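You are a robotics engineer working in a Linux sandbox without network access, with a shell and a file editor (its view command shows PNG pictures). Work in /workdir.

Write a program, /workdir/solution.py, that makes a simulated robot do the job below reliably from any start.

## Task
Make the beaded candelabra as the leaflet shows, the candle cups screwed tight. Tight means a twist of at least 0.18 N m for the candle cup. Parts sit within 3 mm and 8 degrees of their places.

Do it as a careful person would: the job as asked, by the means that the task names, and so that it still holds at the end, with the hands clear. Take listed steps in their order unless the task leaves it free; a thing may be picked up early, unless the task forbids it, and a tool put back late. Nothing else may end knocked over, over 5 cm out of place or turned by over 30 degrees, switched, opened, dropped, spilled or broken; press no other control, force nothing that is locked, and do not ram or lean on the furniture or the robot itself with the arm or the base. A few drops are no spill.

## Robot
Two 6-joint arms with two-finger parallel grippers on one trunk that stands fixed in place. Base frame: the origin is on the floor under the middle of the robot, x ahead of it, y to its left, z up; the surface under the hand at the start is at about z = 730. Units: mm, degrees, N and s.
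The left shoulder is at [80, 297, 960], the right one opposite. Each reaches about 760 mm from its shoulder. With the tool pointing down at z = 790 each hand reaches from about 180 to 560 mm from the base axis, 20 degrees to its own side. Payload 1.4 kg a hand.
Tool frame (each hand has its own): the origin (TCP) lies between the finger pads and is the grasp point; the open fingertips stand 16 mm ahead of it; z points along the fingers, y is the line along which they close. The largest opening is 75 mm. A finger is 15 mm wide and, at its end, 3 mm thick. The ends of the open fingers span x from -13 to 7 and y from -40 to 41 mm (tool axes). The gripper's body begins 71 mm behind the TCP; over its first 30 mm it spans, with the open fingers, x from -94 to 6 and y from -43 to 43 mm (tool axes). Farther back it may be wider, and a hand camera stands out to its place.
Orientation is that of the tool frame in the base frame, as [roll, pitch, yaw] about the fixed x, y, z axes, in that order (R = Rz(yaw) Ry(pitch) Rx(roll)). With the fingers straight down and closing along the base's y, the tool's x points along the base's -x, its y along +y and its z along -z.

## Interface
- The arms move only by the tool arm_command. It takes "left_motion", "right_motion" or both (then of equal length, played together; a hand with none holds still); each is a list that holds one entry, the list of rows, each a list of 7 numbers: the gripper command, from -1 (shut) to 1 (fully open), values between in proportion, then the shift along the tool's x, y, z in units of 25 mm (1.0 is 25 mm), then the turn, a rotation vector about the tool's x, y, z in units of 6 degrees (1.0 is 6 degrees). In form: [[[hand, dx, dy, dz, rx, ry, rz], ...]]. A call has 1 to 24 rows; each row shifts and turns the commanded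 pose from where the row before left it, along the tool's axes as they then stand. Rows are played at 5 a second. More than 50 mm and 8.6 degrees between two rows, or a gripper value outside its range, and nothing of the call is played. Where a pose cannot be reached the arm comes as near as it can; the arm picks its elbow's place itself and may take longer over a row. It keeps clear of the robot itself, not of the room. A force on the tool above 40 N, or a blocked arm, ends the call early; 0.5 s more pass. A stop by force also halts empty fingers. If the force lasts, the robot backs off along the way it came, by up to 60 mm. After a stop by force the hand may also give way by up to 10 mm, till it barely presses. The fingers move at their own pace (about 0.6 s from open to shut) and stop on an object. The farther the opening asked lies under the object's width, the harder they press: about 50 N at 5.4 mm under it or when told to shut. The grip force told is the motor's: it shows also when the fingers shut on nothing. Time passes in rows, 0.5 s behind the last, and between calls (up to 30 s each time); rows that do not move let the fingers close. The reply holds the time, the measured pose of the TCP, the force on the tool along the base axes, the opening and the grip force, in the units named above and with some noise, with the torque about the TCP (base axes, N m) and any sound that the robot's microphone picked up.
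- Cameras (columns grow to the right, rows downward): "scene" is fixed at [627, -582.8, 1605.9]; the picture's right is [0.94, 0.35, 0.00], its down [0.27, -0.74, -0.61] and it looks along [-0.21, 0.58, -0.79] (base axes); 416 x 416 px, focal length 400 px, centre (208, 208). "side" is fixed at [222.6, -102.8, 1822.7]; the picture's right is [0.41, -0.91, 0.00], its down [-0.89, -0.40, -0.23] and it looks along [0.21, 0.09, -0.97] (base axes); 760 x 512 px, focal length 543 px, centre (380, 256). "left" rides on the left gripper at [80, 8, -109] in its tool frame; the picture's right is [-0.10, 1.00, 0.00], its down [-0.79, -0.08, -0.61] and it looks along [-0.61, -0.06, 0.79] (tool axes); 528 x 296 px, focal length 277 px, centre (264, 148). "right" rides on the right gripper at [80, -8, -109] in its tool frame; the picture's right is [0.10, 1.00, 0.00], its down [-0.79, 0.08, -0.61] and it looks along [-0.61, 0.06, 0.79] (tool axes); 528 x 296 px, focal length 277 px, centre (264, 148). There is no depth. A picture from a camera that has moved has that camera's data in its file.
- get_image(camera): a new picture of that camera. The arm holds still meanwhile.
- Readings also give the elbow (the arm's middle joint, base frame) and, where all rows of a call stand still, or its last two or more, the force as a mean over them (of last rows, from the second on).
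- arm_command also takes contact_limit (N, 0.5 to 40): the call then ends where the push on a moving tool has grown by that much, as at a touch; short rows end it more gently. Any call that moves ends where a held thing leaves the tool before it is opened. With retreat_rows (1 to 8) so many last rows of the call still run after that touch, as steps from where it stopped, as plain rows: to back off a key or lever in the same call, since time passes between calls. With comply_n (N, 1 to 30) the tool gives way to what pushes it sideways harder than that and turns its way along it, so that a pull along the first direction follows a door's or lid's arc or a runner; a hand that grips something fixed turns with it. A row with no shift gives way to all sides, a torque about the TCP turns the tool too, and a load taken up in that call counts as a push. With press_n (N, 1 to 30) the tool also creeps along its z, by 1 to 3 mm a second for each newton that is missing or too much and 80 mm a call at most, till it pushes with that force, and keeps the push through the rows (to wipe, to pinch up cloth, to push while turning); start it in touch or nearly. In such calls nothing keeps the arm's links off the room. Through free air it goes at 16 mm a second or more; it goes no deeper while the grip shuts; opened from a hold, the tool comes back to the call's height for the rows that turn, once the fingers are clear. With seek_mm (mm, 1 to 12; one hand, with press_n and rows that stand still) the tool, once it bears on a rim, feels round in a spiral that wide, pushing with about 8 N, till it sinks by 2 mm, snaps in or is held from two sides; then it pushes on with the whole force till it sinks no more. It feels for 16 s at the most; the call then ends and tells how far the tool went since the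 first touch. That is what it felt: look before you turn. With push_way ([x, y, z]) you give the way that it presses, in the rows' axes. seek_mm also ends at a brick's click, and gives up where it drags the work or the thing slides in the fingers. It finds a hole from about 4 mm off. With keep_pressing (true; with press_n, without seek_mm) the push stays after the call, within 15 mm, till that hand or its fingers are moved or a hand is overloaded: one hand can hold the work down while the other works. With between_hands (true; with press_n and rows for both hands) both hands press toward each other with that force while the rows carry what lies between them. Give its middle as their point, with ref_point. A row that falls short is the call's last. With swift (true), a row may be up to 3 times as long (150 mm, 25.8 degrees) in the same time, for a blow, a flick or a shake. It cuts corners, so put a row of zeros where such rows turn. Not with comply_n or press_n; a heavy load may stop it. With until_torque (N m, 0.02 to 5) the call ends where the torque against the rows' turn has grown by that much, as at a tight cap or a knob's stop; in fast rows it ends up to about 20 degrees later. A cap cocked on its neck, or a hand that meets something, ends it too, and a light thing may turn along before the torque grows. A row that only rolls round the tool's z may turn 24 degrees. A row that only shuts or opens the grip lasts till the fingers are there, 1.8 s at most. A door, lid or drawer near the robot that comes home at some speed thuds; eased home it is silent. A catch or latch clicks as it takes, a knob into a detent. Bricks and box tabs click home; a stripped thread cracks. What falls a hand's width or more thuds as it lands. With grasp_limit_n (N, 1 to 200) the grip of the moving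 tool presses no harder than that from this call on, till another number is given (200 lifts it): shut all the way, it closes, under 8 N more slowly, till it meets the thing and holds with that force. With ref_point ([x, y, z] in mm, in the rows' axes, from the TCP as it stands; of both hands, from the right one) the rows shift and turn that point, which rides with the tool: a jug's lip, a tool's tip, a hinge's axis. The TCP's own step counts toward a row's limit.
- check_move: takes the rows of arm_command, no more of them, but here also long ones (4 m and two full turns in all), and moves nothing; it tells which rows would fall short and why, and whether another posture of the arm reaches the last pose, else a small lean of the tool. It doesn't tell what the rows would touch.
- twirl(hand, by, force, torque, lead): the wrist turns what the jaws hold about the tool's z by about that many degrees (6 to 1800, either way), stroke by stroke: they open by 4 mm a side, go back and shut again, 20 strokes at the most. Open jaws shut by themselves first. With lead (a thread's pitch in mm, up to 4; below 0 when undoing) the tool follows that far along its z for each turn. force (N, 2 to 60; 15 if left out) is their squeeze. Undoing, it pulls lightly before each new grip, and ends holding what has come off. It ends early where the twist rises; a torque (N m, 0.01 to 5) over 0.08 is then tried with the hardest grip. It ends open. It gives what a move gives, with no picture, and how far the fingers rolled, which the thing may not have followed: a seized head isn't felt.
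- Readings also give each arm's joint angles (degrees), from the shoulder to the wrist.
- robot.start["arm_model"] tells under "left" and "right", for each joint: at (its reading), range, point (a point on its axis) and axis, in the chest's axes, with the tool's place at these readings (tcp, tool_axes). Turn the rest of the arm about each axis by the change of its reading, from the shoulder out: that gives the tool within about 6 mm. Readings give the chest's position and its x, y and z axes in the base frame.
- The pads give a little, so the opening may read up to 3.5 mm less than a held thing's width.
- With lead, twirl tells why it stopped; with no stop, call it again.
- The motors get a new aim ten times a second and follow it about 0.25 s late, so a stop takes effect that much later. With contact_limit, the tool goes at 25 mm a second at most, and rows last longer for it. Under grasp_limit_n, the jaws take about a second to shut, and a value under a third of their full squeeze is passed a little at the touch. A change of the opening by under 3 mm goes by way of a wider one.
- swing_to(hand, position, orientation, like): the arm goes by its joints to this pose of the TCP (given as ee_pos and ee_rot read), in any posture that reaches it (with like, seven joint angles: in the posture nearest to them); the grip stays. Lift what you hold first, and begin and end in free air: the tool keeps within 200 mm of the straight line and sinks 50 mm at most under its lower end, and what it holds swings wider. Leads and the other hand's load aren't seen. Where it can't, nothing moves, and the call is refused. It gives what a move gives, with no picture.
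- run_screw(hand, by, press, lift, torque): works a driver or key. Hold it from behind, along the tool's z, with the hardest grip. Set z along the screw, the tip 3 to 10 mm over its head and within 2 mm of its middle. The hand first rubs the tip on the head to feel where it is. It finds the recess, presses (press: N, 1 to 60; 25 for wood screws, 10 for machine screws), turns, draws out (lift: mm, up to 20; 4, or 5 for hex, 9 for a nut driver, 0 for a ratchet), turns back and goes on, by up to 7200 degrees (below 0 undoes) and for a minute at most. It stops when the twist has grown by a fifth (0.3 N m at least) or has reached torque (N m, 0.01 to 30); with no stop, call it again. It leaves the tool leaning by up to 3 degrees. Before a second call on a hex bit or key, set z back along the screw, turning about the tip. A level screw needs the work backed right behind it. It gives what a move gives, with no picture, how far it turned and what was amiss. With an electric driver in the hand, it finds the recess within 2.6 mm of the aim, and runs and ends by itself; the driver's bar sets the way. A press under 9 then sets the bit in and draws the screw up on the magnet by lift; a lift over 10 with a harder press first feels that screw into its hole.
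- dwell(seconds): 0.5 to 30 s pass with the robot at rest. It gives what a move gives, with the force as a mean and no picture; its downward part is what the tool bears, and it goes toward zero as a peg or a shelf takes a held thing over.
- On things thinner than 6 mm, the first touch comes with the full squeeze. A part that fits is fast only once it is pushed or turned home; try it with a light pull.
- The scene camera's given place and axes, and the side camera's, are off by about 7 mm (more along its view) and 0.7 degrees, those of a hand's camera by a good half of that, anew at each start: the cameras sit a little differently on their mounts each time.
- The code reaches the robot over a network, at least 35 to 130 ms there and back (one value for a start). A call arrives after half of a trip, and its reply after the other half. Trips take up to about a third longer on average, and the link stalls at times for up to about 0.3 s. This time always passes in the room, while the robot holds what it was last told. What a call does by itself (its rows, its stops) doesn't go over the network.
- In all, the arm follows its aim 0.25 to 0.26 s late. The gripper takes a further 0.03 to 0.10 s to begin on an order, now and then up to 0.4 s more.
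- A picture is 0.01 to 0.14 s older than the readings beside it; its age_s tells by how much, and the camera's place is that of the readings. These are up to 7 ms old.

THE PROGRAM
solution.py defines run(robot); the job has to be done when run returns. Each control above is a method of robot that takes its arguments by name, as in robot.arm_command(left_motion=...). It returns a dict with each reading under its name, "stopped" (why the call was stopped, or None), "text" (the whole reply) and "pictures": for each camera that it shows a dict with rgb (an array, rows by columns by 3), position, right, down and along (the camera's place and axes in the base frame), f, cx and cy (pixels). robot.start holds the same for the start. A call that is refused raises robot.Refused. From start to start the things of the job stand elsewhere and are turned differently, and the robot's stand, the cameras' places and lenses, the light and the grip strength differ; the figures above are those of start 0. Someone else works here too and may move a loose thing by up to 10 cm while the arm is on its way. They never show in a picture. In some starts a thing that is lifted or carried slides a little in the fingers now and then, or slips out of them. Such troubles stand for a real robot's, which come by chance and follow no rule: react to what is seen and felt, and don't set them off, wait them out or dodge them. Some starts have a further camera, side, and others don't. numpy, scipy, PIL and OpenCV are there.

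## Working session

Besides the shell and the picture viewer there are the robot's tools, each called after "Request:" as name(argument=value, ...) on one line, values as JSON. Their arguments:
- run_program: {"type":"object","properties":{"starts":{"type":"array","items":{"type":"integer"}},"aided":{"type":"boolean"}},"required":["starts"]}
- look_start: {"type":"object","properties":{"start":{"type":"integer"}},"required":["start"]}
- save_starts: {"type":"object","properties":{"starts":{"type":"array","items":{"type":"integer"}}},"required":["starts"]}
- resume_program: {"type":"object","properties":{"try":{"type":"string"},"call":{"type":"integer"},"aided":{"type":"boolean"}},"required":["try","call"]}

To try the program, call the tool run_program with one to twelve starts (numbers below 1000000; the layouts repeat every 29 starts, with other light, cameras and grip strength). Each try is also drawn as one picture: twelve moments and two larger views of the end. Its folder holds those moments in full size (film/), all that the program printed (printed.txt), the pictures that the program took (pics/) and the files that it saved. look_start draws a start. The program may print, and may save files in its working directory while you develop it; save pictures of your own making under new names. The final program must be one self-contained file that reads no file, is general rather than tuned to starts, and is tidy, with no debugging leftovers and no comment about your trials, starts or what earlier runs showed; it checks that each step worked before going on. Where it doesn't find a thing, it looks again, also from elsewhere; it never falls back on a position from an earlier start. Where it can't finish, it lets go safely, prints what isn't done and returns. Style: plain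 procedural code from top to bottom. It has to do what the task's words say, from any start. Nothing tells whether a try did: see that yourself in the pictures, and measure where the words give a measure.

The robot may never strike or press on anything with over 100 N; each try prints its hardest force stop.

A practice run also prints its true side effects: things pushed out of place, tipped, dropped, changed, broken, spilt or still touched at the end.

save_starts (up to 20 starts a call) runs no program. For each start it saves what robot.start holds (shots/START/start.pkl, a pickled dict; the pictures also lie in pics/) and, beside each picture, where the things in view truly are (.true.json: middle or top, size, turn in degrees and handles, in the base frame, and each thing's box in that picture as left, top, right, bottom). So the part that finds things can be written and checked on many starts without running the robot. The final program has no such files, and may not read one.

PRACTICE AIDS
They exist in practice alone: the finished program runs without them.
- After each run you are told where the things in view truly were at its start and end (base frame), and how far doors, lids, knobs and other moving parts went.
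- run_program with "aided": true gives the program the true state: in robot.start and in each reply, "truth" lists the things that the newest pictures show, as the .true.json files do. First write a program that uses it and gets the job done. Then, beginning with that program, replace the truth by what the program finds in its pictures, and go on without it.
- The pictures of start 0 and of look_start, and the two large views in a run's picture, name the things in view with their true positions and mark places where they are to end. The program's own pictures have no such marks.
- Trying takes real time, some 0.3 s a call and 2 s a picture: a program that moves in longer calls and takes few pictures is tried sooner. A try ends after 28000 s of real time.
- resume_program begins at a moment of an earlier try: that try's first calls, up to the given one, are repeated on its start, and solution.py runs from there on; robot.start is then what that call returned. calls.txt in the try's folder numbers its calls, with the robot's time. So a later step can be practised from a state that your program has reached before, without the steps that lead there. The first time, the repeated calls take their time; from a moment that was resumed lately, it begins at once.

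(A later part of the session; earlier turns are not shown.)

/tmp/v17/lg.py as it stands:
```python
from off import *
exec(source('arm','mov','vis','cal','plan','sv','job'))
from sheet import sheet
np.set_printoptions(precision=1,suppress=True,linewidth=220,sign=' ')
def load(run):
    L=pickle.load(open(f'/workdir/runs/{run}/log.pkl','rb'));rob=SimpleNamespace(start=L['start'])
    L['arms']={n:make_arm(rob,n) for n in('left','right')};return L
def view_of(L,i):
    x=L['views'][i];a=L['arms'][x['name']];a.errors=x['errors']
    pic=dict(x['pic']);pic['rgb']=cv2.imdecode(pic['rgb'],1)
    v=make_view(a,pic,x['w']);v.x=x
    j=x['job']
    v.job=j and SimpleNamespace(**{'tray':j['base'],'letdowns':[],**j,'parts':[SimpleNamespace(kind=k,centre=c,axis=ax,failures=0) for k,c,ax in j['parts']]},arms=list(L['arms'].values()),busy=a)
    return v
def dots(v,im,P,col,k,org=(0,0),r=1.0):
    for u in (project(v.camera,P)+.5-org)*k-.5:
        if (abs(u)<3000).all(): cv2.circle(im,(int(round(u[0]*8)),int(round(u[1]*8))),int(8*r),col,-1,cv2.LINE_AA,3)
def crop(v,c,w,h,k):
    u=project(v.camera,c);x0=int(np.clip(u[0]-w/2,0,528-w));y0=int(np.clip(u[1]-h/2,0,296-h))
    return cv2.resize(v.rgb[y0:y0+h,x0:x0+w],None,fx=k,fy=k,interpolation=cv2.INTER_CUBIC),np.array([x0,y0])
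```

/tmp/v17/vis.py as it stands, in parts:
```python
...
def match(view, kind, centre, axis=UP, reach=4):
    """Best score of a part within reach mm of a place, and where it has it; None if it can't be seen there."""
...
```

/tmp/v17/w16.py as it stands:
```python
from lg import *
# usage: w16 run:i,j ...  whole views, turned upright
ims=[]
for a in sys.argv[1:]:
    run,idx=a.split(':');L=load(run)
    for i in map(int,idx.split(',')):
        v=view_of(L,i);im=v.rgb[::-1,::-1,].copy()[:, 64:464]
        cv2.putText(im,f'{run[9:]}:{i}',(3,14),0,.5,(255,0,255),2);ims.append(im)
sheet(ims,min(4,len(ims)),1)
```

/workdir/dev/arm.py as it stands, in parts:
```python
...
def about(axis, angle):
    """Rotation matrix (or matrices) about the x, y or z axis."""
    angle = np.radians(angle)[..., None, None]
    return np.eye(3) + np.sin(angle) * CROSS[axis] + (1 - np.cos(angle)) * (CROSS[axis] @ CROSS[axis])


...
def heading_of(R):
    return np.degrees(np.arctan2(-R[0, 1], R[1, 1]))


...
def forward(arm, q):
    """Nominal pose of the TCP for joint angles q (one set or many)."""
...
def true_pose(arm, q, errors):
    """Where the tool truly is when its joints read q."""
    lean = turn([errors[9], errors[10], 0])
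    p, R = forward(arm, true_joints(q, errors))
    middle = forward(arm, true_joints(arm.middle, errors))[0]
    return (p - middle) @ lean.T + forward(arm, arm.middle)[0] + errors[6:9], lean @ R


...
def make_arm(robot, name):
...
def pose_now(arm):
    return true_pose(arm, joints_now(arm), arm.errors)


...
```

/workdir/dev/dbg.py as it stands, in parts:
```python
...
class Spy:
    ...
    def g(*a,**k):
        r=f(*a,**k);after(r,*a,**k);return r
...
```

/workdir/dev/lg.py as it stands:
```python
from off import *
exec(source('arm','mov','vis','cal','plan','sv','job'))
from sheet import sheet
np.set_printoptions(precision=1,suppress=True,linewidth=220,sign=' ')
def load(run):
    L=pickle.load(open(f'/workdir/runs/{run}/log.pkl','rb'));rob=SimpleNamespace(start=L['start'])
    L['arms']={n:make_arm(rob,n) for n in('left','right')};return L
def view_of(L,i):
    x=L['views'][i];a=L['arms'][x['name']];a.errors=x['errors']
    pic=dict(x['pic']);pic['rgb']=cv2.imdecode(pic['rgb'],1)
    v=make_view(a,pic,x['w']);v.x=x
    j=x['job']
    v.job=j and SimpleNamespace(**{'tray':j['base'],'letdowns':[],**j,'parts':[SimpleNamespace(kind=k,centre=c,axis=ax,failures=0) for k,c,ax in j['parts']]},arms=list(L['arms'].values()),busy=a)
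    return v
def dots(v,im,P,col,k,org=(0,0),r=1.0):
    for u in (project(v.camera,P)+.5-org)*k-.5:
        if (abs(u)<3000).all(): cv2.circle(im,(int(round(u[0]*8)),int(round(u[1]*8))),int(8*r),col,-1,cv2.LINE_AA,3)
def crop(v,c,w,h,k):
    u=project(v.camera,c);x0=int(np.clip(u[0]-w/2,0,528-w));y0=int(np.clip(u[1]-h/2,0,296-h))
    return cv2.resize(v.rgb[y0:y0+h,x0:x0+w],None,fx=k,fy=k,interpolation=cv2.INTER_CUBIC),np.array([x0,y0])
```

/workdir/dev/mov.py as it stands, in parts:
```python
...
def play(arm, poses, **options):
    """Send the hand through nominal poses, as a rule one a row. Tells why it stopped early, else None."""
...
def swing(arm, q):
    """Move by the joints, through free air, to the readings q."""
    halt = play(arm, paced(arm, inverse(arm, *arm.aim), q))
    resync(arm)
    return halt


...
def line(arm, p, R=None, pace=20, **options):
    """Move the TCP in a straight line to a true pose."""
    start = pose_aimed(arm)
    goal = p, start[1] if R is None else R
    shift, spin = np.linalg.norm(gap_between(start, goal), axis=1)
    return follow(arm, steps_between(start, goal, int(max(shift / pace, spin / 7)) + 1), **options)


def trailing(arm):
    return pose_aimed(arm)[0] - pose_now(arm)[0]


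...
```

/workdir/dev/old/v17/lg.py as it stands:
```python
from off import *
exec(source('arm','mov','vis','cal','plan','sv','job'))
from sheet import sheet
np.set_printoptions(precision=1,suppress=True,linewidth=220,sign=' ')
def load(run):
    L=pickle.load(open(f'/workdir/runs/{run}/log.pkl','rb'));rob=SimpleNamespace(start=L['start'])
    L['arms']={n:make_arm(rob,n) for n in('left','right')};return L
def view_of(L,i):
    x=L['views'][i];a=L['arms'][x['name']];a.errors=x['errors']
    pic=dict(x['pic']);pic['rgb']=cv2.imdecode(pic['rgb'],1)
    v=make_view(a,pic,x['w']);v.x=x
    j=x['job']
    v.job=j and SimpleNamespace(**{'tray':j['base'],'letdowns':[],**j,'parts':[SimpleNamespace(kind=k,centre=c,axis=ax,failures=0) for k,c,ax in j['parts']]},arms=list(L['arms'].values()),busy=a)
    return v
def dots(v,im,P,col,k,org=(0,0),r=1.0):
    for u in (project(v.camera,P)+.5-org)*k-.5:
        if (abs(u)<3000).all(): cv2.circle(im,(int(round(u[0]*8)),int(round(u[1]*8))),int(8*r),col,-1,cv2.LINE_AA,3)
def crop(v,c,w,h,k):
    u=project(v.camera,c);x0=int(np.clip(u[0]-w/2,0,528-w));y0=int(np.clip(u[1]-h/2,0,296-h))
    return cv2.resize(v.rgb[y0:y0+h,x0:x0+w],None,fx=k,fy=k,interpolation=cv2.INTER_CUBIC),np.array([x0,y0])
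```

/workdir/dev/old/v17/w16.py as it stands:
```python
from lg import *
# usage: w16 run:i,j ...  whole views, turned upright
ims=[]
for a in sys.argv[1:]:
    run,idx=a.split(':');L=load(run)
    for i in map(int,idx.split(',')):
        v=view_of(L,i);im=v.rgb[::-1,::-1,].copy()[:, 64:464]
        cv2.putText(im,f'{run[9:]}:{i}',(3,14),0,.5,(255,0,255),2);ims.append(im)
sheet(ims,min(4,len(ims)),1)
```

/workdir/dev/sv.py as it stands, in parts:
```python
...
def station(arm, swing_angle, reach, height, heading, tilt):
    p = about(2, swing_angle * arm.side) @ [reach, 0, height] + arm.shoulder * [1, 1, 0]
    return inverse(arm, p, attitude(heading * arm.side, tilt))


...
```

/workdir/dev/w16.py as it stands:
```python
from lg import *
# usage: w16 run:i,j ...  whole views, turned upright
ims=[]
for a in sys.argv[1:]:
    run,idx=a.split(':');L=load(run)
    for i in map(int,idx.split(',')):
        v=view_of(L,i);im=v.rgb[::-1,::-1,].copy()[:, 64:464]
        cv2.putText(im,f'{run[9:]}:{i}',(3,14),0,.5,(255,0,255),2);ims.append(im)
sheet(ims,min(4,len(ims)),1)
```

View /workdir/runs/025_start117/film.png

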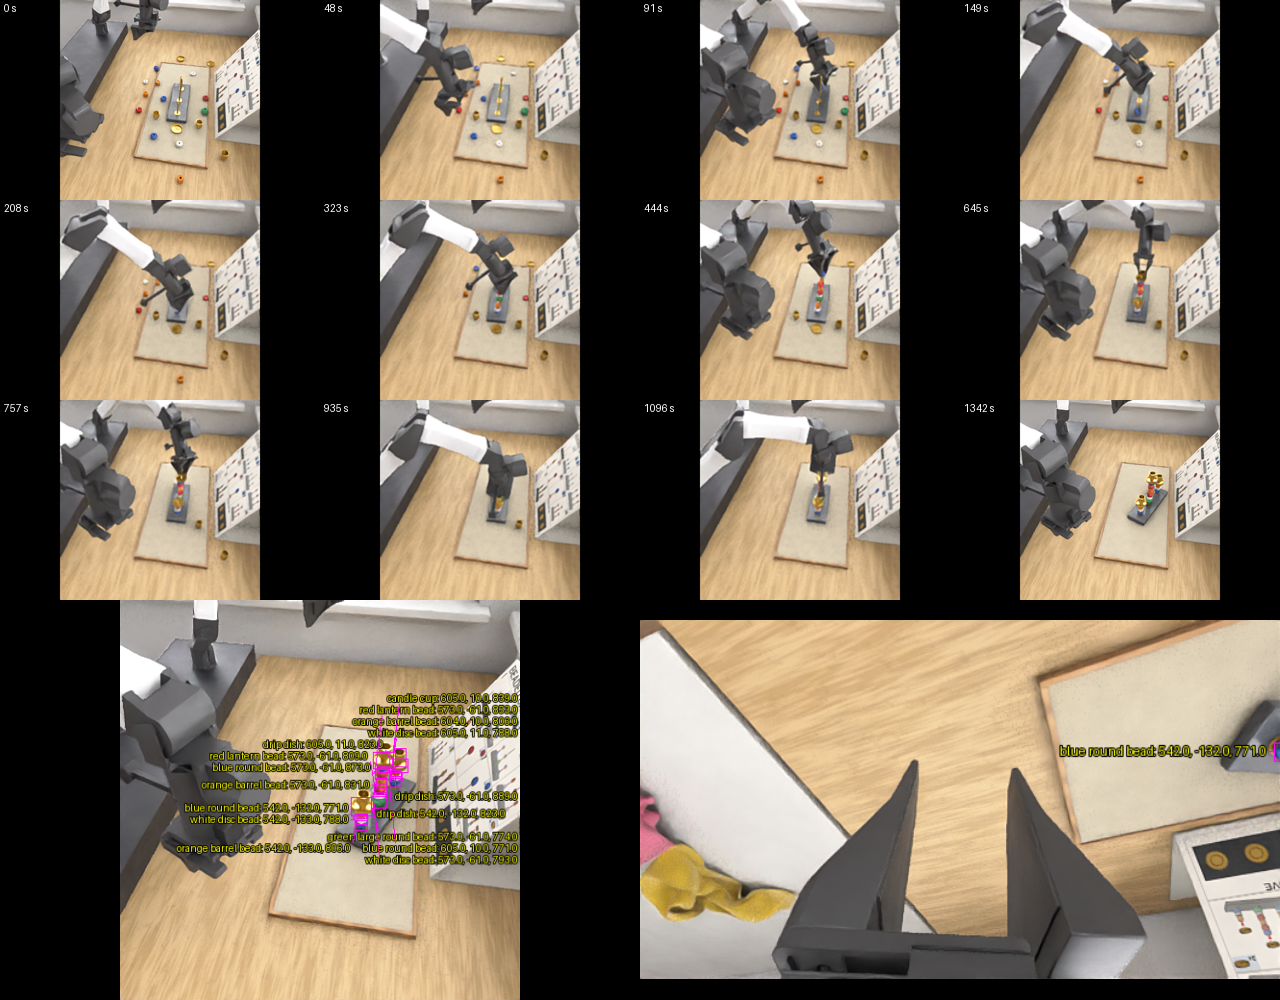

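```bash
cd /workdir; cat > dev/w55.py <<'EOF'
from lg import *
run,t0,t1=sys.argv[1],float(sys.argv[2]),float(sys.argv[3])
L=load(run);V=[x for x in L['views'] if x['job']]
for n in L['arms']:
    X=[x for x in V if x['name']==n]
    if X: L['arms'][n].errors=X[-1]['errors'];print(n,X[-1]['errors'])
for c in L['calls']:
    if t0<=c['t']<=t1:
        a=L['arms'][c['name']];p,R=true_pose(a,c['q'],a.errors);g=true_pose(a,c['goal'],a.errors)
        print(f"{c['t']:.1f}",c['who'][:12].ljust(12),c['name'][0],p,f'h{heading_of(R):.0f}','aim',g[0]-p,'F',np.array(c['F']),np.round(c['M'],2).tolist(),'q',c['q'],'dq',c['goal']-c['q'],f"w{c['w']}",(c['stop'] or '')[:20])
EOF
python3 dev/w55.py 025_start117 1160 1270; grep -n TEXT runs/025_start117/out.txt | head; grep -n "^78[5-8]" runs/025_start117/calls.txt | cut -c1-400
```

```text
left [-0.1  0.3  1.   1.4 -0.5  5.3 -0.2  0.5  0.3  0.1 -0.9  0.1 -0.1 -0.1 -0.1 -0.5  0.1  0.4 -0.   0.3 -3.2  2.  -2.2  0.2 -0.2  0. ]
right [ 0.3  0.2  0.8  0.6 -1.2  4.2 -0.4 -0.5  0.4 -0.2 -1.   0.2 -0.1 -0.1 -0.2 -0.7  0.1  0.4 -0.1  0.3  1.5 -3.5  0.6 -0.1  0.   0.1]
1161.8 turn_cup<scr r [539.2 -66.3 918.9] h89 aim [-1.8  4.9  0.7] F [-2.7 -0.7 -0.6] [-0.01, 0.01, -0.02] q [ 17.7  51.1  48.6  62.3  41.9 -69.1] dq [ 0.3  2.2 -4.1  3.6  1.1 -2.2] w40.3 
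1162.7 steer<screw  r [537.4 -62.9 917.8] h89 aim [-1.8  6.8  2.1] F [ 1.7 -0.1  0.5] [0.0, 0.0, 0.01] q [ 18.1  51.1  49.   62.   42.  -68.9] dq [ 0.6  1.9 -4.   3.2  0.9 -1.6] w40.3 
1163.7 shut_jaws<sc r [535.7 -63.2 917.7] h90 aim [-0.1  7.   2.2] F [ 0.1 -1.2  0.2] [0.08, -0.18, 0.0] q [ 18.   51.1  48.9  62.5  42.2 -69. ] dq [ 0.6  1.9 -3.9  2.7  0.6 -1.5] w26.6 
1170.5 turn_cup<scr r [533.2 -53.1 917. ] h-37 aim [ 1.4 -2.2  0.1] F [-5.3  1.3  3.2] [-0.38, -0.06, 0.06] q [ 35.5  53.6  43.9  66.3 -38.5  62.8] dq [-0.1 -0.7  1.5 -1.3 -0.7 -0.3] w26.6 
1172.1 open_jaws<sc r [532.9 -52.7 917.5] h-37 aim [ 1.7 -2.6 -0.3] F [ 0.  -0.4  0.4] [0.0, 0.04, -0.01] q [ 35.5  53.6  43.7  66.5 -38.5  62.8] dq [-0.1 -0.7  1.7 -1.5 -0.7 -0.3] w39.5 
1179.0 turn_cup<scr r [540.3 -67.6 918.7] h89 aim [-2.7  6.4  0.4] F [-4.1 -0.1 -0.5] [0.0, -0.03, -0.05] q [ 17.4  51.6  47.8  62.9  42.2 -69.4] dq [ 0.6  1.8 -3.4  3.   0.8 -1.9] w39.5 
1179.9 steer<screw  r [537.8 -62.4 916.5] h89 aim [-2.2  6.4  2.9] F [ 2.9  0.3  0. ] [0.01, 0.01, 0.0] q [ 18.   51.5  48.5  62.2  42.2 -68.8] dq [ 0.6  1.5 -3.4  2.9  0.6 -1.7] w39.5 
1180.9 shut_jaws<sc r [536.7 -63.  916.9] h90 aim [-1.2  6.9  2.4] F [-4.6 -1.6 -0.4] [0.24, -0.18, 0.01] q [ 18.   51.9  47.7  63.2  42.3 -69. ] dq [ 0.6  1.1 -2.6  1.8  0.6 -1.5] w25.8 
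1188.0 turn_cup<scr r [540.5 -53.7 916.9] h-36 aim [-5.  -2.6  0. ] F [-0.8  3.1  1.9] [-0.68, 0.41, 0.05] q [ 35.1  53.4  44.7  63.9 -39.   61.8] dq [ 0.1 -0.5  0.8  0.9 -0.1  0.5] w25.8 
1189.2 open_jaws<sc r [538.1 -57.  914.6] h-38 aim [-2.7  0.8  2.3] F [-2.7 -0.4 -0.4] [0.06, -0.02, 0.05] q [ 35.   53.8  44.2  65.5 -39.   63.6] dq [ 0.3 -1.   1.3 -0.7 -0.1 -1.2] w39.9 
1196.0 turn_cup<scr r [541.4 -67.3 918.2] h90 aim [-2.9  5.2  0.7] F [-2.9  0.2 -1.6] [-0.03, -0.02, -0.03] q [ 17.6  52.8  45.6  64.6  41.7 -70.1] dq [ 0.3  0.9 -1.6  1.6  1.3 -1.3] w39.9 
1198.1 steer<screw  r [548.6 -62.6 919.2] h90 aim [-2.7  5.7  0.2] F [-4.  -1.1 -0.7] [0.0, -0.01, -0.02] q [ 17.8  56.7  38.   68.3  41.7 -70. ] dq [ 0.4  0.9 -1.4  1.2  1.2 -1.1] w39.9 
1199.1 shut_jaws<sc r [547.  -62.6 918.4] h90 aim [-1.2  5.7  0.9] F [-3.9 -1.3 -0.4] [-0.09, -0.21, -0.02] q [ 17.8  56.6  38.4  68.3  42.  -69.8] dq [ 0.4  1.  -1.8  1.2  1.  -1.3] w26.6 
1210.0 turn_cup<scr r [544.4 -53.5 918.7] h-37 aim [ 1.5 -3.  -2.1] F [ 0.1  8.1  6.7] [-0.42, 0.15, 0.04] q [ 34.8  57.5  36.3  69.5 -38.6  62.1] dq [-0.2 -1.3  3.2 -2.5 -0.3 -0.6] w26.6 
1212.0 open_jaws<sc r [543.5 -51.7 919.3] h-36 aim [ 2.4 -4.8 -2.7] F [-0.1  0.  -0.1] [0.05, -0.02, -0.02] q [ 35.   57.4  36.5  69.3 -38.6  61.8] dq [-0.4 -1.2  3.  -2.4 -0.4 -0.4] w40.7 
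1218.9 turn_cup<scr r [550.6 -69.  916.2] h82 aim [-2.2  6.8  2.4] F [-3.5 -0.4 -0.6] [-0.03, 0.01, -0.02] q [ 17.5  49.3  53.   54.6  39.2 -60.2] dq [ 0.5  0.9 -1.9  1.6  1.2 -1.2] w40.7 
1219.8 steer<screw  r [548.2 -63.4 916.5] h82 aim [-1.9  7.1  4.4] F [ 3.4  0.2 -0.4] [-0.02, 0.02, -0.04] q [ 18.2  49.2  53.   54.4  39.1 -59.5] dq [ 0.5  0.7 -2.   1.6  1.1 -1. ] w40.7 
1220.8 shut_jaws<sc r [546.3 -63.5 916.2] h82 aim [ 0.   7.3  4.6] F [-2.4 -1.1  0.6] [0.2, -0.24, -0.03] q [ 18.2  49.2  53.1  54.9  39.3 -59.8] dq [ 0.5  0.7 -2.1  1.1  0.9 -0.8] w26.2 
1228.2 turn_cup<scr r [544.8 -54.8 915.1] h-28 aim [ 0.9 -2.2  1.3] F [-5.4  2.4  2.2] [-0.56, 0.06, 0.04] q [ 34.1  49.   53.6  53.6 -35.5  50.7] dq [-0.1 -0.1  0.1  0.  -0.6  0.5] w26.2 
1229.8 open_jaws<sc r [544.5 -53.8 915.6] h-27 aim [ 1.3 -3.2  0.8] F [ 0.3  1.2  0.4] [0.02, -0.03, 0.04] q [ 34.2  48.9  53.6  53.5 -35.2  50.4] dq [-0.2 -0.1  0.2  0.1 -0.8  0.9] w40.3 
1234.5 turn_cup<scr r [550.4 -71.3 915.6] h82 aim [-1.8  8.9  2.8] F [-4.2 -0.3 -1. ] [-0.01, 0.0, -0.04] q [ 17.3  49.1  53.5  54.5  39.3 -60.5] dq [ 0.7  1.1 -2.5  1.7  1.1 -0.9] w40.3 
1235.4 steer<screw  r [551.  -64.8 918.5] h82 aim [-3.   9.3  2.5] F [-4.  -0.5 -0.7] [-0.01, -0.04, 0.02] q [ 17.9  49.5  52.3  54.6  39.2 -59.8] dq [ 0.8  1.1 -2.5  1.9  1.  -0.7] w40.3 
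1236.4 shut_jaws<sc r [547.5 -63.9 918.1] h82 aim [ 0.5  8.5  2.9] F [-4.  -1.1  0.4] [0.05, -0.23, -0.01] q [ 18.   49.6  51.9  55.6  39.5 -59.8] dq [ 0.7  1.  -2.2  0.9  0.6 -0.8] w25.8 
1244.3 turn_cup<scr r [546.4 -55.  917.4] h-28 aim [ 0.7 -1.2 -1.2] F [-5.9  2.9  5.5] [-0.55, 0.18, 0.09] q [ 34.   49.2  52.7  54.1 -35.4  50.6] dq [ 0.   0.1  0.2 -0.2 -0.7  0.6] w25.8 
1245.9 open_jaws<sc r [545.4 -53.  918.8] h-27 aim [ 1.7 -3.2 -2.6] F [ 1.6  2.2  0.2] [0.02, 0.02, 0.02] q [ 34.1  48.9  52.8  53.9 -35.   50.1] dq [-0.1  0.4  0.1 -0.  -1.   1.1] w39.9 out of reach
1250.6 turn_cup<scr r [553.8 -73.3 913.1] h83 aim [-3.9 11.6  5. ] F [-3.1 -0.2 -0.1] [-0.02, -0.03, -0.03] q [ 16.7  50.7  51.2  56.1  40.7 -62.8] dq [ 1.3  0.  -1.1  0.4 -0.2  1.4] w39.9 
1251.5 steer<screw  r [550.5 -67.8 915.1] h83 aim [-3.1 12.3  7.8] F [ 4.5  0.4 -0.4] [0.02, -0.01, -0.03] q [ 17.3  50.4  51.4  56.1  40.7 -62.1] dq [ 1.4  0.  -1.7  0.7 -0.5  1.6] w39.9 
1252.5 shut_jaws<sc r [548.7 -67.9 916.2] h83 aim [-1.3 12.4  6.6] F [ 1.2  0.2  0.9] [-0.11, -0.18, 0.02] q [ 17.3  50.3  51.2  56.8  40.7 -62.1] dq [ 1.4  0.1 -1.5  0.  -0.5  1.6] w26.2 
1260.2 turn_cup<scr r [559.3 -57.8 915.1] h-27 aim [-10.7   1.7   0.8] F [-0.2  0.8  1.2] [-0.52, 0.49, 0.11] q [ 32.9  47.8  56.9  47.  -34.5  47.8] dq [ 1.1  2.  -4.6  7.1 -1.5  3.3] w26.2 
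1261.4 open_jaws<sc r [556.4 -61.4 912.3] h-28 aim [-7.8  5.3  3.5] F [ 0.8  1.6  0.5] [0.04, -0.01, 0.05] q [ 32.7  47.8  56.9  48.3 -34.5  49.5] dq [ 1.3  1.9 -4.7  5.8 -1.5  1.6] w40.3 
1266.3 turn_cup<scr r [545.8 -83.4 911.2] h81 aim [  5.6  21.9   6.6] F [-6.8 -5.5 -0.8] [-0.03, -0.04, -0.17] q [ 17.1  49.3  52.7  57.7  36.2 -60.9] dq [ 0.8  2.  -3.5 -0.8  4.3 -0.6] w40.3 
1268.6 steer<screw  r [561.9 -75.9 915.1] h81 aim [  2.9  18.4   5.8] F [-5.8 -4.3 -1. ] [0.06, 0.11, -0.04] q [ 17.2  54.7  42.2  61.9  36.8 -61.1] dq [ 0.7  2.6 -5.   1.   3.6 -0.4] w40.3 
1269.6 shut_jaws<sc r [566.  -72.7 916.9] h82 aim [-1.2 15.1  3.9] F [-2.4 -3.8 -0.5] [0.09, 0.04, -0.02] q [ 17.2  54.9  41.8  60.9  37.5 -61.6] dq [ 0.7  2.4 -4.6  2.   3.   0.1] w25.8 
785:785 1242.3 s arm_command
786:786 1244.3 s arm_command
787:787 1245.9 s arm_command
788:788 1250.6 s arm_command
```

```bash
cd /workdir; python3 dev/w16.py 025_start117:145,146,147,148,149,150,151,152
```

```text
(no output)
```

View /workdir/pics/a.png

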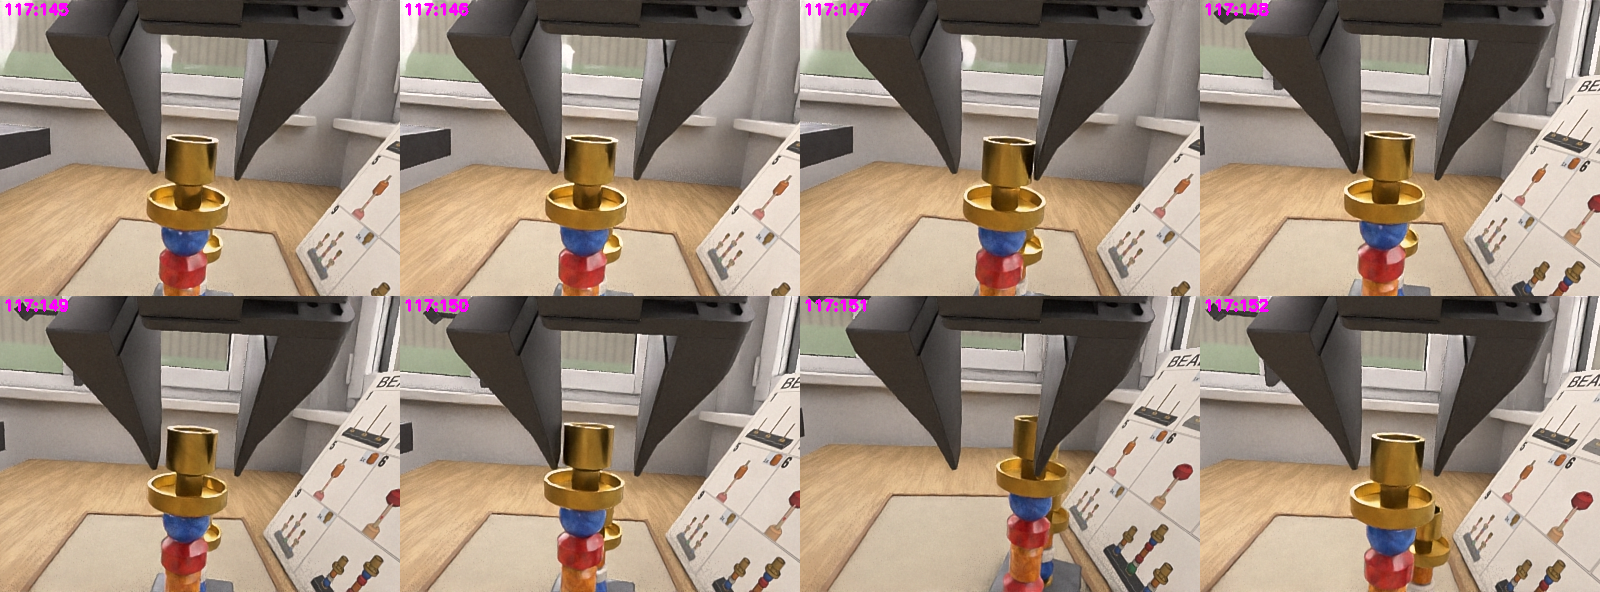

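```bash
cd /workdir; cat > dev/w56.py <<'EOF'
from lg import *
import glob
for run in sorted(glob.glob(f'/workdir/runs/{sys.argv[1]}_*')):
    run=run.split('/')[-1];L=load(run);C=L['calls'];rows=[];last=-99
    for i,(c,n) in enumerate(zip(C,C[1:])):
        if c['who'].startswith('turn_cup<screw') and n['who'].startswith('steer<screw'):
            a=L['arms'][c['name']];d=forward(a,c['goal'])[0]-forward(a,c['q'])[0]
            if c['t']-last>32: rows.append([])
            last=c['t'];rows[-1].append(d)
    for r in rows:
        r=np.array(r);print(run[9:],len(r),'first',r[0],'mid',r[len(r)//2],'late',r[max(len(r)-3,0)],'max',np.linalg.norm(r,axis=1).max().round(1))
EOF
python3 dev/w56.py 025
```

```text
112 12 first [-0.9  0.1 -1.3] mid [-3.  -1.7 -0.4] late [-1.5 -1.5 -1.1] max 4.0
112 13 first [ 0.8  0.1  2.7] mid [-0.5 -0.7  1.3] late [-0.6  0.4  2.4] max 3.1
112 18 first [-2.  -0.1  0.5] mid [-2.1  1.1 -0.1] late [-0.  -0.7  0.7] max 3.4
113 16 first [-0.1 -0.2  0.2] mid [ 0.1  1.6  0.4] late [-0.8  0.6 -0.2] max 2.3
113 34 first [-0.9  0.9 -0.9] mid [-0.7  2.  -1.1] late [ 0.4  0.2 -1.4] max 2.9
113 20 first [-0.2 -0.5 -1.1] mid [-0.9  3.7 -2.9] late [-0.7  0.1  1.2] max 4.7
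114 13 first [-0.5  0.1  0.1] mid [ 0.7 -0.3  1.1] late [ 0.7 -0.6  1.5] max 3.3
114 15 first [ 0.1 -0.7  1.6] mid [-0.5  1.1  0.7] late [ 0.1  0.2  0.6] max 1.8
114 18 first [-1.6 -0.4  0.3] mid [-2.7  1.2 -0. ] late [-1.6  1.4 -0.6] max 3.9
115 15 first [-1.  -0.4 -0.3] mid [-1.1  1.3 -0.3] late [-0.8 -0.4  0.4] max 2.9
115 12 first [ 1.1 -0.5  0.1] mid [-0.3  0.2  0.1] late [ 0.2  1.   0.3] max 1.2
115 21 first [ 0.5  0.1 -0.5] mid [-1.9  2.8  1.1] late [-0.5 -0.5  0.2] max 5.1
116 12 first [-0.5 -0.5 -0.9] mid [-0.3 -1.8 -1.1] late [-0.1 -2.5 -0.2] max 2.5
116 16 first [-2.4  3.3 -0.9] mid [-0.2  0.2 -0.4] late [-0.8  0.1 -1.2] max 4.2
116 15 first [ 0.1 -0.1  0. ] mid [-0.   0.3 -0.5] late [-0.1 -0.4 -1.4] max 2.5
117 12 first [-0.6 -1.2 -2. ] mid [-0.8  0.3 -1.9] late [-0.5  0.1 -0.9] max 2.7
117 15 first [-0.8  0.3 -1.4] mid [-0.9  0.  -0.3] late [-0.1  1.7  0.6] max 6.2
117 16 first [-0.2 -0.1 -0.5] mid [-2.8  6.5  0.5] late [  5.4  21.8   7.4] max 23.7
118 15 first [-1.8 -0.8 -1.2] mid [-0.2 -0.1  0. ] late [ 0.5  0.6  1.5] max 3.2
118 12 first [-0.7 -0.9  0.3] mid [-0.9  1.4  1. ] late [-1.2  0.  -0.6] max 2.4
118 16 first [-0.8 -0.7 -0.5] mid [-1.1  0.5 -0.9] late [-0.8  1.3 -0.7] max 2.5
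119 12 first [-1.1 -0.4 -0.3] mid [-0.8 -2.2  0.6] late [-1.  -2.  -0.2] max 3.4
119 15 first [-1.   0.3 -1. ] mid [-5.4  1.3 -2.7] late [-0.7 -0.1  0.3] max 6.2
119 20 first [ 0.3 -0.4 -1.7] mid [ 0.9 -0.3 -0.1] late [ 0.2 -0.1  1.5] max 3.0
120 13 first [-1.1  0.2 -0.3] mid [ 0.7 -0.1  0.2] late [ 1.  -0.6  1.3] max 1.9
120 15 first [-1.6  0.4 -0.2] mid [-0.1  1.1 -0.3] late [-0.8  0.8  0.7] max 2.8
120 18 first [ 0.8  2.4 -2.1] mid [ 1.7 -0.2 -0.4] late [ 0.7 -0.3  0.2] max 3.8
121 13 first [-1.5  0.  -1.4] mid [-0.9  0.1 -1.1] late [ 0.4  0.8 -1.7] max 2.5
121 12 first [-2.5  1.5 -1. ] mid [-1.2  1.2 -0.7] late [-0.2  0.2  0.2] max 3.1
121 18 first [ 0.7 -0.  -0.9] mid [ 2.5  0.1 -0.7] late [ 0.3  0.7  0.8] max 2.6
122 12 first [-0.8 -1.1  0.8] mid [-0.1 -3.5  0.7] late [-1.4 -0.3 -1.2] max 3.5
122 13 first [ 1.  -0.  -0.3] mid [-1.4  0.6 -1.1] late [-1.   0.4 -0.5] max 2.9
122 18 first [ 0.4 -0.8  0.5] mid [ 2.4  1.3  1.1] late [ 0.1  0.9  0.6] max 3.6
123 15 first [-1.4  0.6 -1.2] mid [-1.3  0.1 -1.8] late [ 0.3  0.1  1. ] max 2.7
123 12 first [-0.6  0.6  0.3] mid [-0.3  2.6  0.9] late [-0.9  3.3  0.5] max 3.5
123 17 first [-0.8 -0.7  0.7] mid [-2.1 -0.6  2.3] late [-1.4  0.  -0.2] max 4.3
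```

```bash
cd /workdir; cat > dev/x7.py <<'EOF'
def experiment(robot):
    arm=make_arm(robot,'left')
    swing(arm,station(arm,15,430,900,-10,25))
    def show(tag): print(tag,[l[:330] for l in arm.reply['text'].split('\n') if not re.match(r'(left|right)_|time|chest',l)],pose_now(arm)[0],trailing(arm))
    import re
    show('free')
    p,R=pose_now(arm);line(arm,np.array([330,470,765.]),R);show('above')
    line(arm,np.array([330,470,725.]),R,pace=3);show('press')
    play(arm,[arm.aim]*2);show('hold')
    line(arm,np.array([330,470,780.]),R,pace=3);show('up')
    line(arm,np.array([330,470,725.]),R,pace=3,contact_limit=8);show('touch')
    line(arm,np.array([330,470,900.]),R);show('up')
    play(arm,[(arm.aim[0]+[420,0,0],arm.aim[1])]);show('far')
    play(arm,[(arm.aim[0]-[200,0,0],arm.aim[1])]);show('back')
    play(arm,[(arm.aim[0],about(2,-60)@arm.aim[1])],until_torque=0.02);show('torque')
EOF
python3 dev/mk.py dbg x7
```

```text
1973 lines
```

Request:
run_program(starts=[117])

```text
start 117: the program ran to its end; ended at 24 s after 10 calls; force stops 1, the hardest at 47 N; side effects: none; picture: runs/026_start117/film.png
truly, at the start (base frame, mm): blue round bead middle [382.0, 180.0, 743.0], turned -56.0 degrees; white disc bead middle [555.0, -276.0, 745.0], turned 34.0 degrees; orange barrel bead middle [369.0, -24.0, 742.0], turned 57.0 degrees; drip dish middle [499.0, 299.0, 735.0], turned 110.0 degrees; green large round bead middle [645.0, -96.0, 752.0], turned -10.0 degrees; white disc bead middle [578.0, 161.0, 745.0], turned 178.0 degrees; red lantern bead middle [360.0, -126.0, 740.0], turned 45.0 degrees; orange barrel bead middle [412.0, 54.0, 751.0], turned 31.0 degrees; red lantern bead middle [646.0, -10.0,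 749.0], turned -72.0 degrees; blue round bead middle [457.0, -47.0, 749.0], turned -16.0 degrees; drip dish middle [666.0, 277.0, 735.0], turned 106.0 degrees; blue round bead middle [453.0, -259.0, 749.0], turned -12.0 degrees; white disc bead middle [348.0, 70.0, 736.0], turned 14.0 degrees; orange barrel bead middle [574.0, -416.0, 742.0], turned 100.0 degrees; drip dish middle [537.0, -206.0, 744.0], turned 90.0 degrees; candle cup middle [444.0, -160.0, 757.0], turned -178.0 degrees
truly, at the end (base frame, mm): blue round bead middle [382.0, 180.0, 743.0], turned -56.0 degrees; white disc bead middle [555.0, -276.0, 745.0], turned 34.0 degrees; orange barrel bead middle [369.0, -24.0, 742.0], turned 57.0 degrees; drip dish middle [499.0, 299.0, 735.0], turned 110.0 degrees; green large round bead middle [645.0, -96.0, 752.0], turned -10.0 degrees; white disc bead middle [578.0, 161.0, 745.0], turned 178.0 degrees; red lantern bead middle [360.0, -126.0, 740.0], turned 45.0 degrees; orange barrel bead middle [412.0, 54.0, 751.0], turned 31.0 degrees; red lantern bead middle [646.0, -10.0, 749.0], turned -72.0 degrees; blue round bead middle [457.0, -47.0, 749.0], turned -16.0 degrees; drip dish middle [666.0, 277.0, 735.0], turned 106.0 degrees; blue round bead middle [453.0, -259.0, 749.0], turned -12.0 degrees; white disc bead middle [348.0, 70.0, 736.0], turned 14.0 degrees; orange barrel bead middle [574.0, -416.0, 742.0], turned 100.0 degrees; drip dish middle [537.0, -206.0, 744.0], turned 90.0 degrees; candle cup middle [444.0, -160.0, 757.0], turned -178.0 degrees
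free ["left joints allow a turn about the tool's z of: [90.0, -150.0]"] [ 471.8  412.5  900.6] [ 1.2 -0.9  0.6]
above ["left joints allow a turn about the tool's z of: [70.0, -170.0]"] [ 330.9  470.1  765.9] [-0.9 -0.1 -0.9]
press ["left joints allow a turn about the tool's z of: [70.0, -170.0]", 'stops so far: 1, the hardest at 47 N', 'stopped in row 12 (left hand): the force on the tool passed its limit at 47 N (the readings are from after the stop); the commanded pose is now the measured one'] [ 330.3  470.2  748.6] [ 0.  0.  0.]
hold ["left joints allow a turn about the tool's z of: [70.0, -170.0]", 'stops so far: 1, the hardest at 47 N'] [ 330.5  470.   749.1] [-0.2  0.2 -0.5]
up ["left joints allow a turn about the tool's z of: [70.0, -170.0]", 'stops so far: 1, the hardest at 47 N'] [ 326.2  468.   779.4] [ 3.8  2.   0.6]
touch ["left joints allow a turn about the tool's z of: [70.0, -170.0]", 'stops so far: 1, the hardest at 47 N', "stopped in row 13 (left hand): the force on the tool changed by as much as was asked; the commanded pose now lies on the row's line, as far along as the tool got"] [ 326.5  469.2  749.1] [-0. -0. -0.]
up ["left joints allow a turn about the tool's z of: [70.0, -170.0]", 'stops so far: 1, the hardest at 47 N'] [ 333.   469.8  899. ] [-3.   0.2  1. ]
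far ["left hand out of reach, approached as far as the arm can: row 6 (row 6: the arm can't take that pose from this posture; short by 24.0 mm and 0.0 degrees)", "left joints allow a turn about the tool's z of: [90.0, 0.0]", 'stops so far: 1, the hardest at 47 N'] [ 594.   470.5  904.1] [ 0.  0.  0.]
back ["left joints allow a turn about the tool's z of: [80.0, -160.0]", 'stops so far: 1, the hardest at 47 N'] [ 388.8  469.8  903.7] [ 4.9  0.5 -3. ]
torque ["left joints allow a turn about the tool's z of: [10.0, -230.0]", 'stops so far: 1, the hardest at 47 N'] [ 387.6  470.2  902.6] [ 6.5  0.8 -2. ]
end 24.1 None
```

```bash
cd /workdir; for f in runs/025_start*; do echo "== $f"; grep -E "stop |take None|SEARCH|REGAIN|CAUGHT|RAKE [(]|TIGHTEN|look.*None|PUT|TEXT" $f/out.txt | grep -v -E "changed by as much|torque grew" | cut -c1-170; done
```

```text
== runs/025_start112
 666.4 #485 TIGHTEN True [0.19, 0.28, 0.27, 0.3, 0.28, 0.31, 0.33]
 923.9 #622 TIGHTEN True [0.11, 0.18, 0.18, 0.18, 0.25, 0.24, 0.25, 0.36]
1226.0 #784 TIGHTEN False [0.12, 0.14, 0.13, 0.17, 0.18, 0.13, 0.13, 0.1, 0.14, 0.18]
1247.4 #801 TIGHTEN True [0.22, 0.22, 0.25, 0.29, 0.23, 0.34]
== runs/025_start113
  90.4 #67 PUT (array([ 326.8,    2.3,  757.2]), -48, array([ 0.,  0.,  1.]))
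 418.7 #298 PUT (array([ 386.6,   46.2,  744.3]), 47, array([-0., -0.,  1.]))
 518.1 #368 PUT (array([ 389.2,   50.8,  763.6]), -37, array([ 0.6, -0.5,  0.6]))
 605.6 #427  take None []
 665.3 #473  CAUGHT False [ 0.9 -0.6  3.8]
 870.3 #583 TIGHTEN False [0.12, 0.15, 0.2, 0.21, 0.25, 0.22, 0.29, 0.24, 0.24, 0.28]
 886.4 #597 TIGHTEN True [0.18, 0.28, 0.36]
1202.4 #828 TIGHTEN False [0.08, 0.11, 0.17, 0.16, 0.18, 0.18, 0.22, 0.21, 0.26, 0.32]
1214.0 #840 TIGHTEN True [0.57]
1556.1 #1017 TIGHTEN False [0.13, 0.12, 0.14, 0.17, 0.13, 0.19, 0.18, 0.2, 0.3, 0.18]
1576.5 #1034 TIGHTEN True [0.2, 0.27, 0.29, 0.27, 0.29, 0.52]
== runs/025_start114
 711.8 #486 TIGHTEN True [0.15, 0.23, 0.2, 0.27, 0.25, 0.28, 0.35]
 915.5 #604 TIGHTEN False [0.12, 0.14, 0.2, 0.22, 0.21, 0.23, 0.21, 0.26, 0.22, 0.26]
 929.7 #617 TIGHTEN True [0.32, 0.34]
1221.6 #769 TIGHTEN True [0.12, 0.14, 0.18, 0.22, 0.22, 0.23, 0.26, 0.28, 0.28, 0.33]
== runs/025_start115
 106.2 #85  take None [(30.1, 6.2)]
 452.3 #321 PUT (array([ 452.2,    1.4,  756. ]), 38, array([ 0.1, -0.2,  1. ]))
 774.1 #538 TIGHTEN False [0.16, 0.22, 0.15, 0.13, 0.15, 0.2, 0.25, 0.25, 0.27, 0.3]
 787.9 #551 TIGHTEN True [0.24, 0.39]
 982.2 #661 TIGHTEN True [0.11, 0.18, 0.19, 0.24, 0.26, 0.32, 0.33]
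1290.1 #824 TIGHTEN False [0.12, 0.09, 0.21, 0.16, 0.15, 0.2, 0.21, 0.21, 0.16, 0.16]
1307.5 #840 TIGHTEN True [0.2, 0.25, 0.27, 0.25, 0.33]
== runs/025_start116
 582.2 #413 PUT (array([344.2,  -5.4, 744.3]), 46, array([ 0.,  0.,  1.]))
 829.5 #568 TIGHTEN True [0.2, 0.19, 0.2, 0.25, 0.25, 0.31, 0.33]
 858.0 #590  CAUGHT False [ 1.7 -1.   4.2]
1078.6 #706 TIGHTEN False [0.15, 0.16, 0.17, 0.13, 0.17, 0.22, 0.21, 0.22, 0.24, 0.3]
1101.2 #725 TIGHTEN True [0.18, 0.17, 0.17, 0.11, 0.18, 0.25, 0.3, 0.39]
1401.7 #877 TIGHTEN True [0.15, 0.2, 0.2, 0.26, 0.24, 0.26, 0.48]
== runs/025_start117
 407.9 #299  take None []
 418.4 #308 PUT (array([350.6,  -0.2, 746.9]), -46, array([ 0., -0.,  1.]))
 781.3 #530 TIGHTEN True [0.12, 0.17, 0.2, 0.21, 0.22, 0.26, 0.29, 0.3, 0.32, 0.36]
 814.0 #552  CAUGHT False [ 0.8 -0.3  2.7]
 987.7 #656 TIGHTEN False [0.12, 0.12, 0.19, 0.2, 0.22, 0.26, 0.25, 0.24, 0.16, 0.17]
1002.9 #670 TIGHTEN True [0.2, 0.3, 0.37]
1245.9 #787   stop open_jaws<screw out of reach p [545.4 -53.  918.8] F [1.6, 2.2, 0.2] w 39.9
== runs/025_start118
 121.9 #99  take None []
 123.6 #101  look v35 None
 129.2 #107 SEARCHED [ 626.6 -287.7  751.2] {} [('green', array([ 604.5, -250.8,  751.9]), array([ 0.,  0.,  1.]), 1.15)]
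 129.2 #107  take None []
 755.1 #528 TIGHTEN False [0.15, 0.17, 0.17, 0.21, 0.28, 0.27, 0.28, 0.27, 0.29, 0.33]
 771.8 #543 TIGHTEN True [0.2, 0.24, 0.31, 0.35]
 948.6 #652 TIGHTEN True [0.18, 0.23, 0.21, 0.24, 0.29, 0.3, 0.33]
 974.4 #673  CAUGHT False [-1.2 -0.2  2.1]
1257.5 #821 TIGHTEN True [0.09, 0.15, 0.15, 0.13, 0.12, 0.17, 0.21, 0.21, 0.28, 0.33]
== runs/025_start119
  55.6 #56 RAKE ('right', 'orange', array([ 793.7, -198.4,  742. ]), array([ 0.,  0.,  1.]), (66, 65, 0), np.float64(18.3), '')
  90.6 #71 SEARCHED [ 793.7 -198.4  742. ] {} [('orange', array([ 776. , -199.6,  740.3]), array([ 1. ,  0.3,  0. ]), 1.14)]
  90.6 #71 RAKE ('right', 'orange', array([ 776. , -199.6,  740.3]), array([ 1. ,  0.3,  0. ]), (66, 65, 16), np.float64(14.2), '')
 121.7 #87 SEARCHED [ 776.  -199.6  740.3] {} [('orange', array([ 734.8, -202.9,  740. ]), array([ 1. ,  0.3,  0. ]), 1.16)]
 404.2 #292 PUT (array([315.2, -87.3, 747.3]), 69, array([ 0. ,  0.1, -1. ]))
 762.0 #538 TIGHTEN True [0.16, 0.2, 0.2, 0.2, 0.27, 0.19, 0.29, 0.29, 0.34]
 983.7 #659 TIGHTEN False [0.09, 0.19, 0.17, 0.21, 0.23, 0.12, 0.24, 0.3, 0.32, 0.3]
1001.0 #673 TIGHTEN True [0.27, 0.32, 0.38]
1287.4 #827 TIGHTEN False [0.11, 0.12, 0.14, 0.18, 0.2, 0.14, 0.16, 0.26, 0.21, 0.16]
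1306.7 #844 TIGHTEN True [0.24, 0.26, 0.29, 0.31, 0.3, 0.35]
== runs/025_start120
 729.6 #511 TIGHTEN True [0.18, 0.19, 0.25, 0.27, 0.31, 0.32, 0.3, 0.35]
 758.8 #533  CAUGHT False [ 3.6  0.5  6. ]
 927.1 #637 TIGHTEN False [0.09, 0.12, 0.16, 0.22, 0.21, 0.21, 0.25, 0.24, 0.28, 0.3]
 942.3 #651 TIGHTEN True [0.2, 0.26, 0.35]
 957.0 #663   stop withdraw<take stopped in row 3 (right hand): the held thing left the tool; the commanded pose is now the meas p [368.7 -67.1 795.7] F [-0.3, -0.6, -0.2
 983.8 #685 SEARCHED [527.9 -55.6 739. ] {} [('cup', array([373.5, -66.7, 747.5]), array([ 0.,  0.,  1.]), 0.96)]
1007.6 #703  CAUGHT False [-0.2 -1.7  3. ]
1317.3 #854 TIGHTEN False [0.06, 0.18, 0.15, 0.17, 0.18, 0.2, 0.28, 0.22, 0.21, 0.23]
1339.1 #872 TIGHTEN True [0.09, 0.15, 0.13, 0.1, 0.09, 0.24, 0.33]
== runs/025_start121
  82.9 #65 PUT (array([ 444.5,    0.7,  752.9]), -38, array([ 0.,  0.,  1.]))
 288.2 #206  take None []
 405.8 #294 PUT (array([ 312.8,   92.3,  746.7]), -69, array([ 0.,  0., -1.]))
 410.8 #298 PUT (array([ 314.3,   93.2,  746.4]), -69, array([-0.2, -0.1, -1. ]))
 623.6 #458  CAUGHT False [ 1.4 -1.   4.9]
 632.8 #466  CAUGHT False [-1.7 -0.5  5.2]
 849.6 #580 TIGHTEN True [0.16, 0.16, 0.24, 0.22, 0.22, 0.24, 0.3, 0.3, 0.33]
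1033.9 #688 TIGHTEN True [0.15, 0.2, 0.28, 0.25, 0.31, 0.33]
1362.9 #850 TIGHTEN False [0.18, 0.12, 0.22, 0.18, 0.17, 0.2, 0.21, 0.2, 0.2, 0.18]
1384.9 #867 TIGHTEN True [0.22, 0.3, 0.28, 0.29, 0.31, 0.35]
== runs/025_start122
  57.4 #56 RAKE ('left', 'dish', array([ 755.5,  299.6,  734.9]), array([ 0.,  0.,  1.]), (54, 65, -6), np.float64(17.8), '')
  87.6 #71 SEARCHED [ 755.5  299.6  734.9] {} [('dish', array([ 721.6,  303.5,  735.1]), array([ 0.,  0.,  1.]), 1.02)]
 444.0 #322  take None []
 457.1 #332 PUT (array([ 450.1,    0.2,  754.9]), 38, array([-0., -0.,  1.]))
 817.3 #558 TIGHTEN True [0.12, 0.2, 0.19, 0.21, 0.2, 0.24, 0.29, 0.33]
1034.6 #673 TIGHTEN True [0.15, 0.16, 0.21, 0.17, 0.2, 0.25, 0.36]
1375.9 #832 TIGHTEN False [0.15, 0.14, 0.18, 0.23, 0.2, 0.24, 0.3, 0.28, 0.26, 0.28]
1391.6 #846 TIGHTEN True [0.28, 0.29, 0.4]
== runs/025_start123
 739.8 #500 TIGHTEN False [0.18, 0.18, 0.18, 0.21, 0.2, 0.25, 0.29, 0.26, 0.27, 0.16]
 754.7 #513 TIGHTEN True [0.29, 0.33]
 942.4 #623 TIGHTEN True [0.15, 0.18, 0.23, 0.27, 0.28, 0.32, 0.23, 0.35]
1256.8 #779 TIGHTEN False [0.14, 0.15, 0.2, 0.23, 0.21, 0.22, 0.25, 0.3, 0.27, 0.25]
1274.6 #793 TIGHTEN True [0.26, 0.24, 0.35]
```

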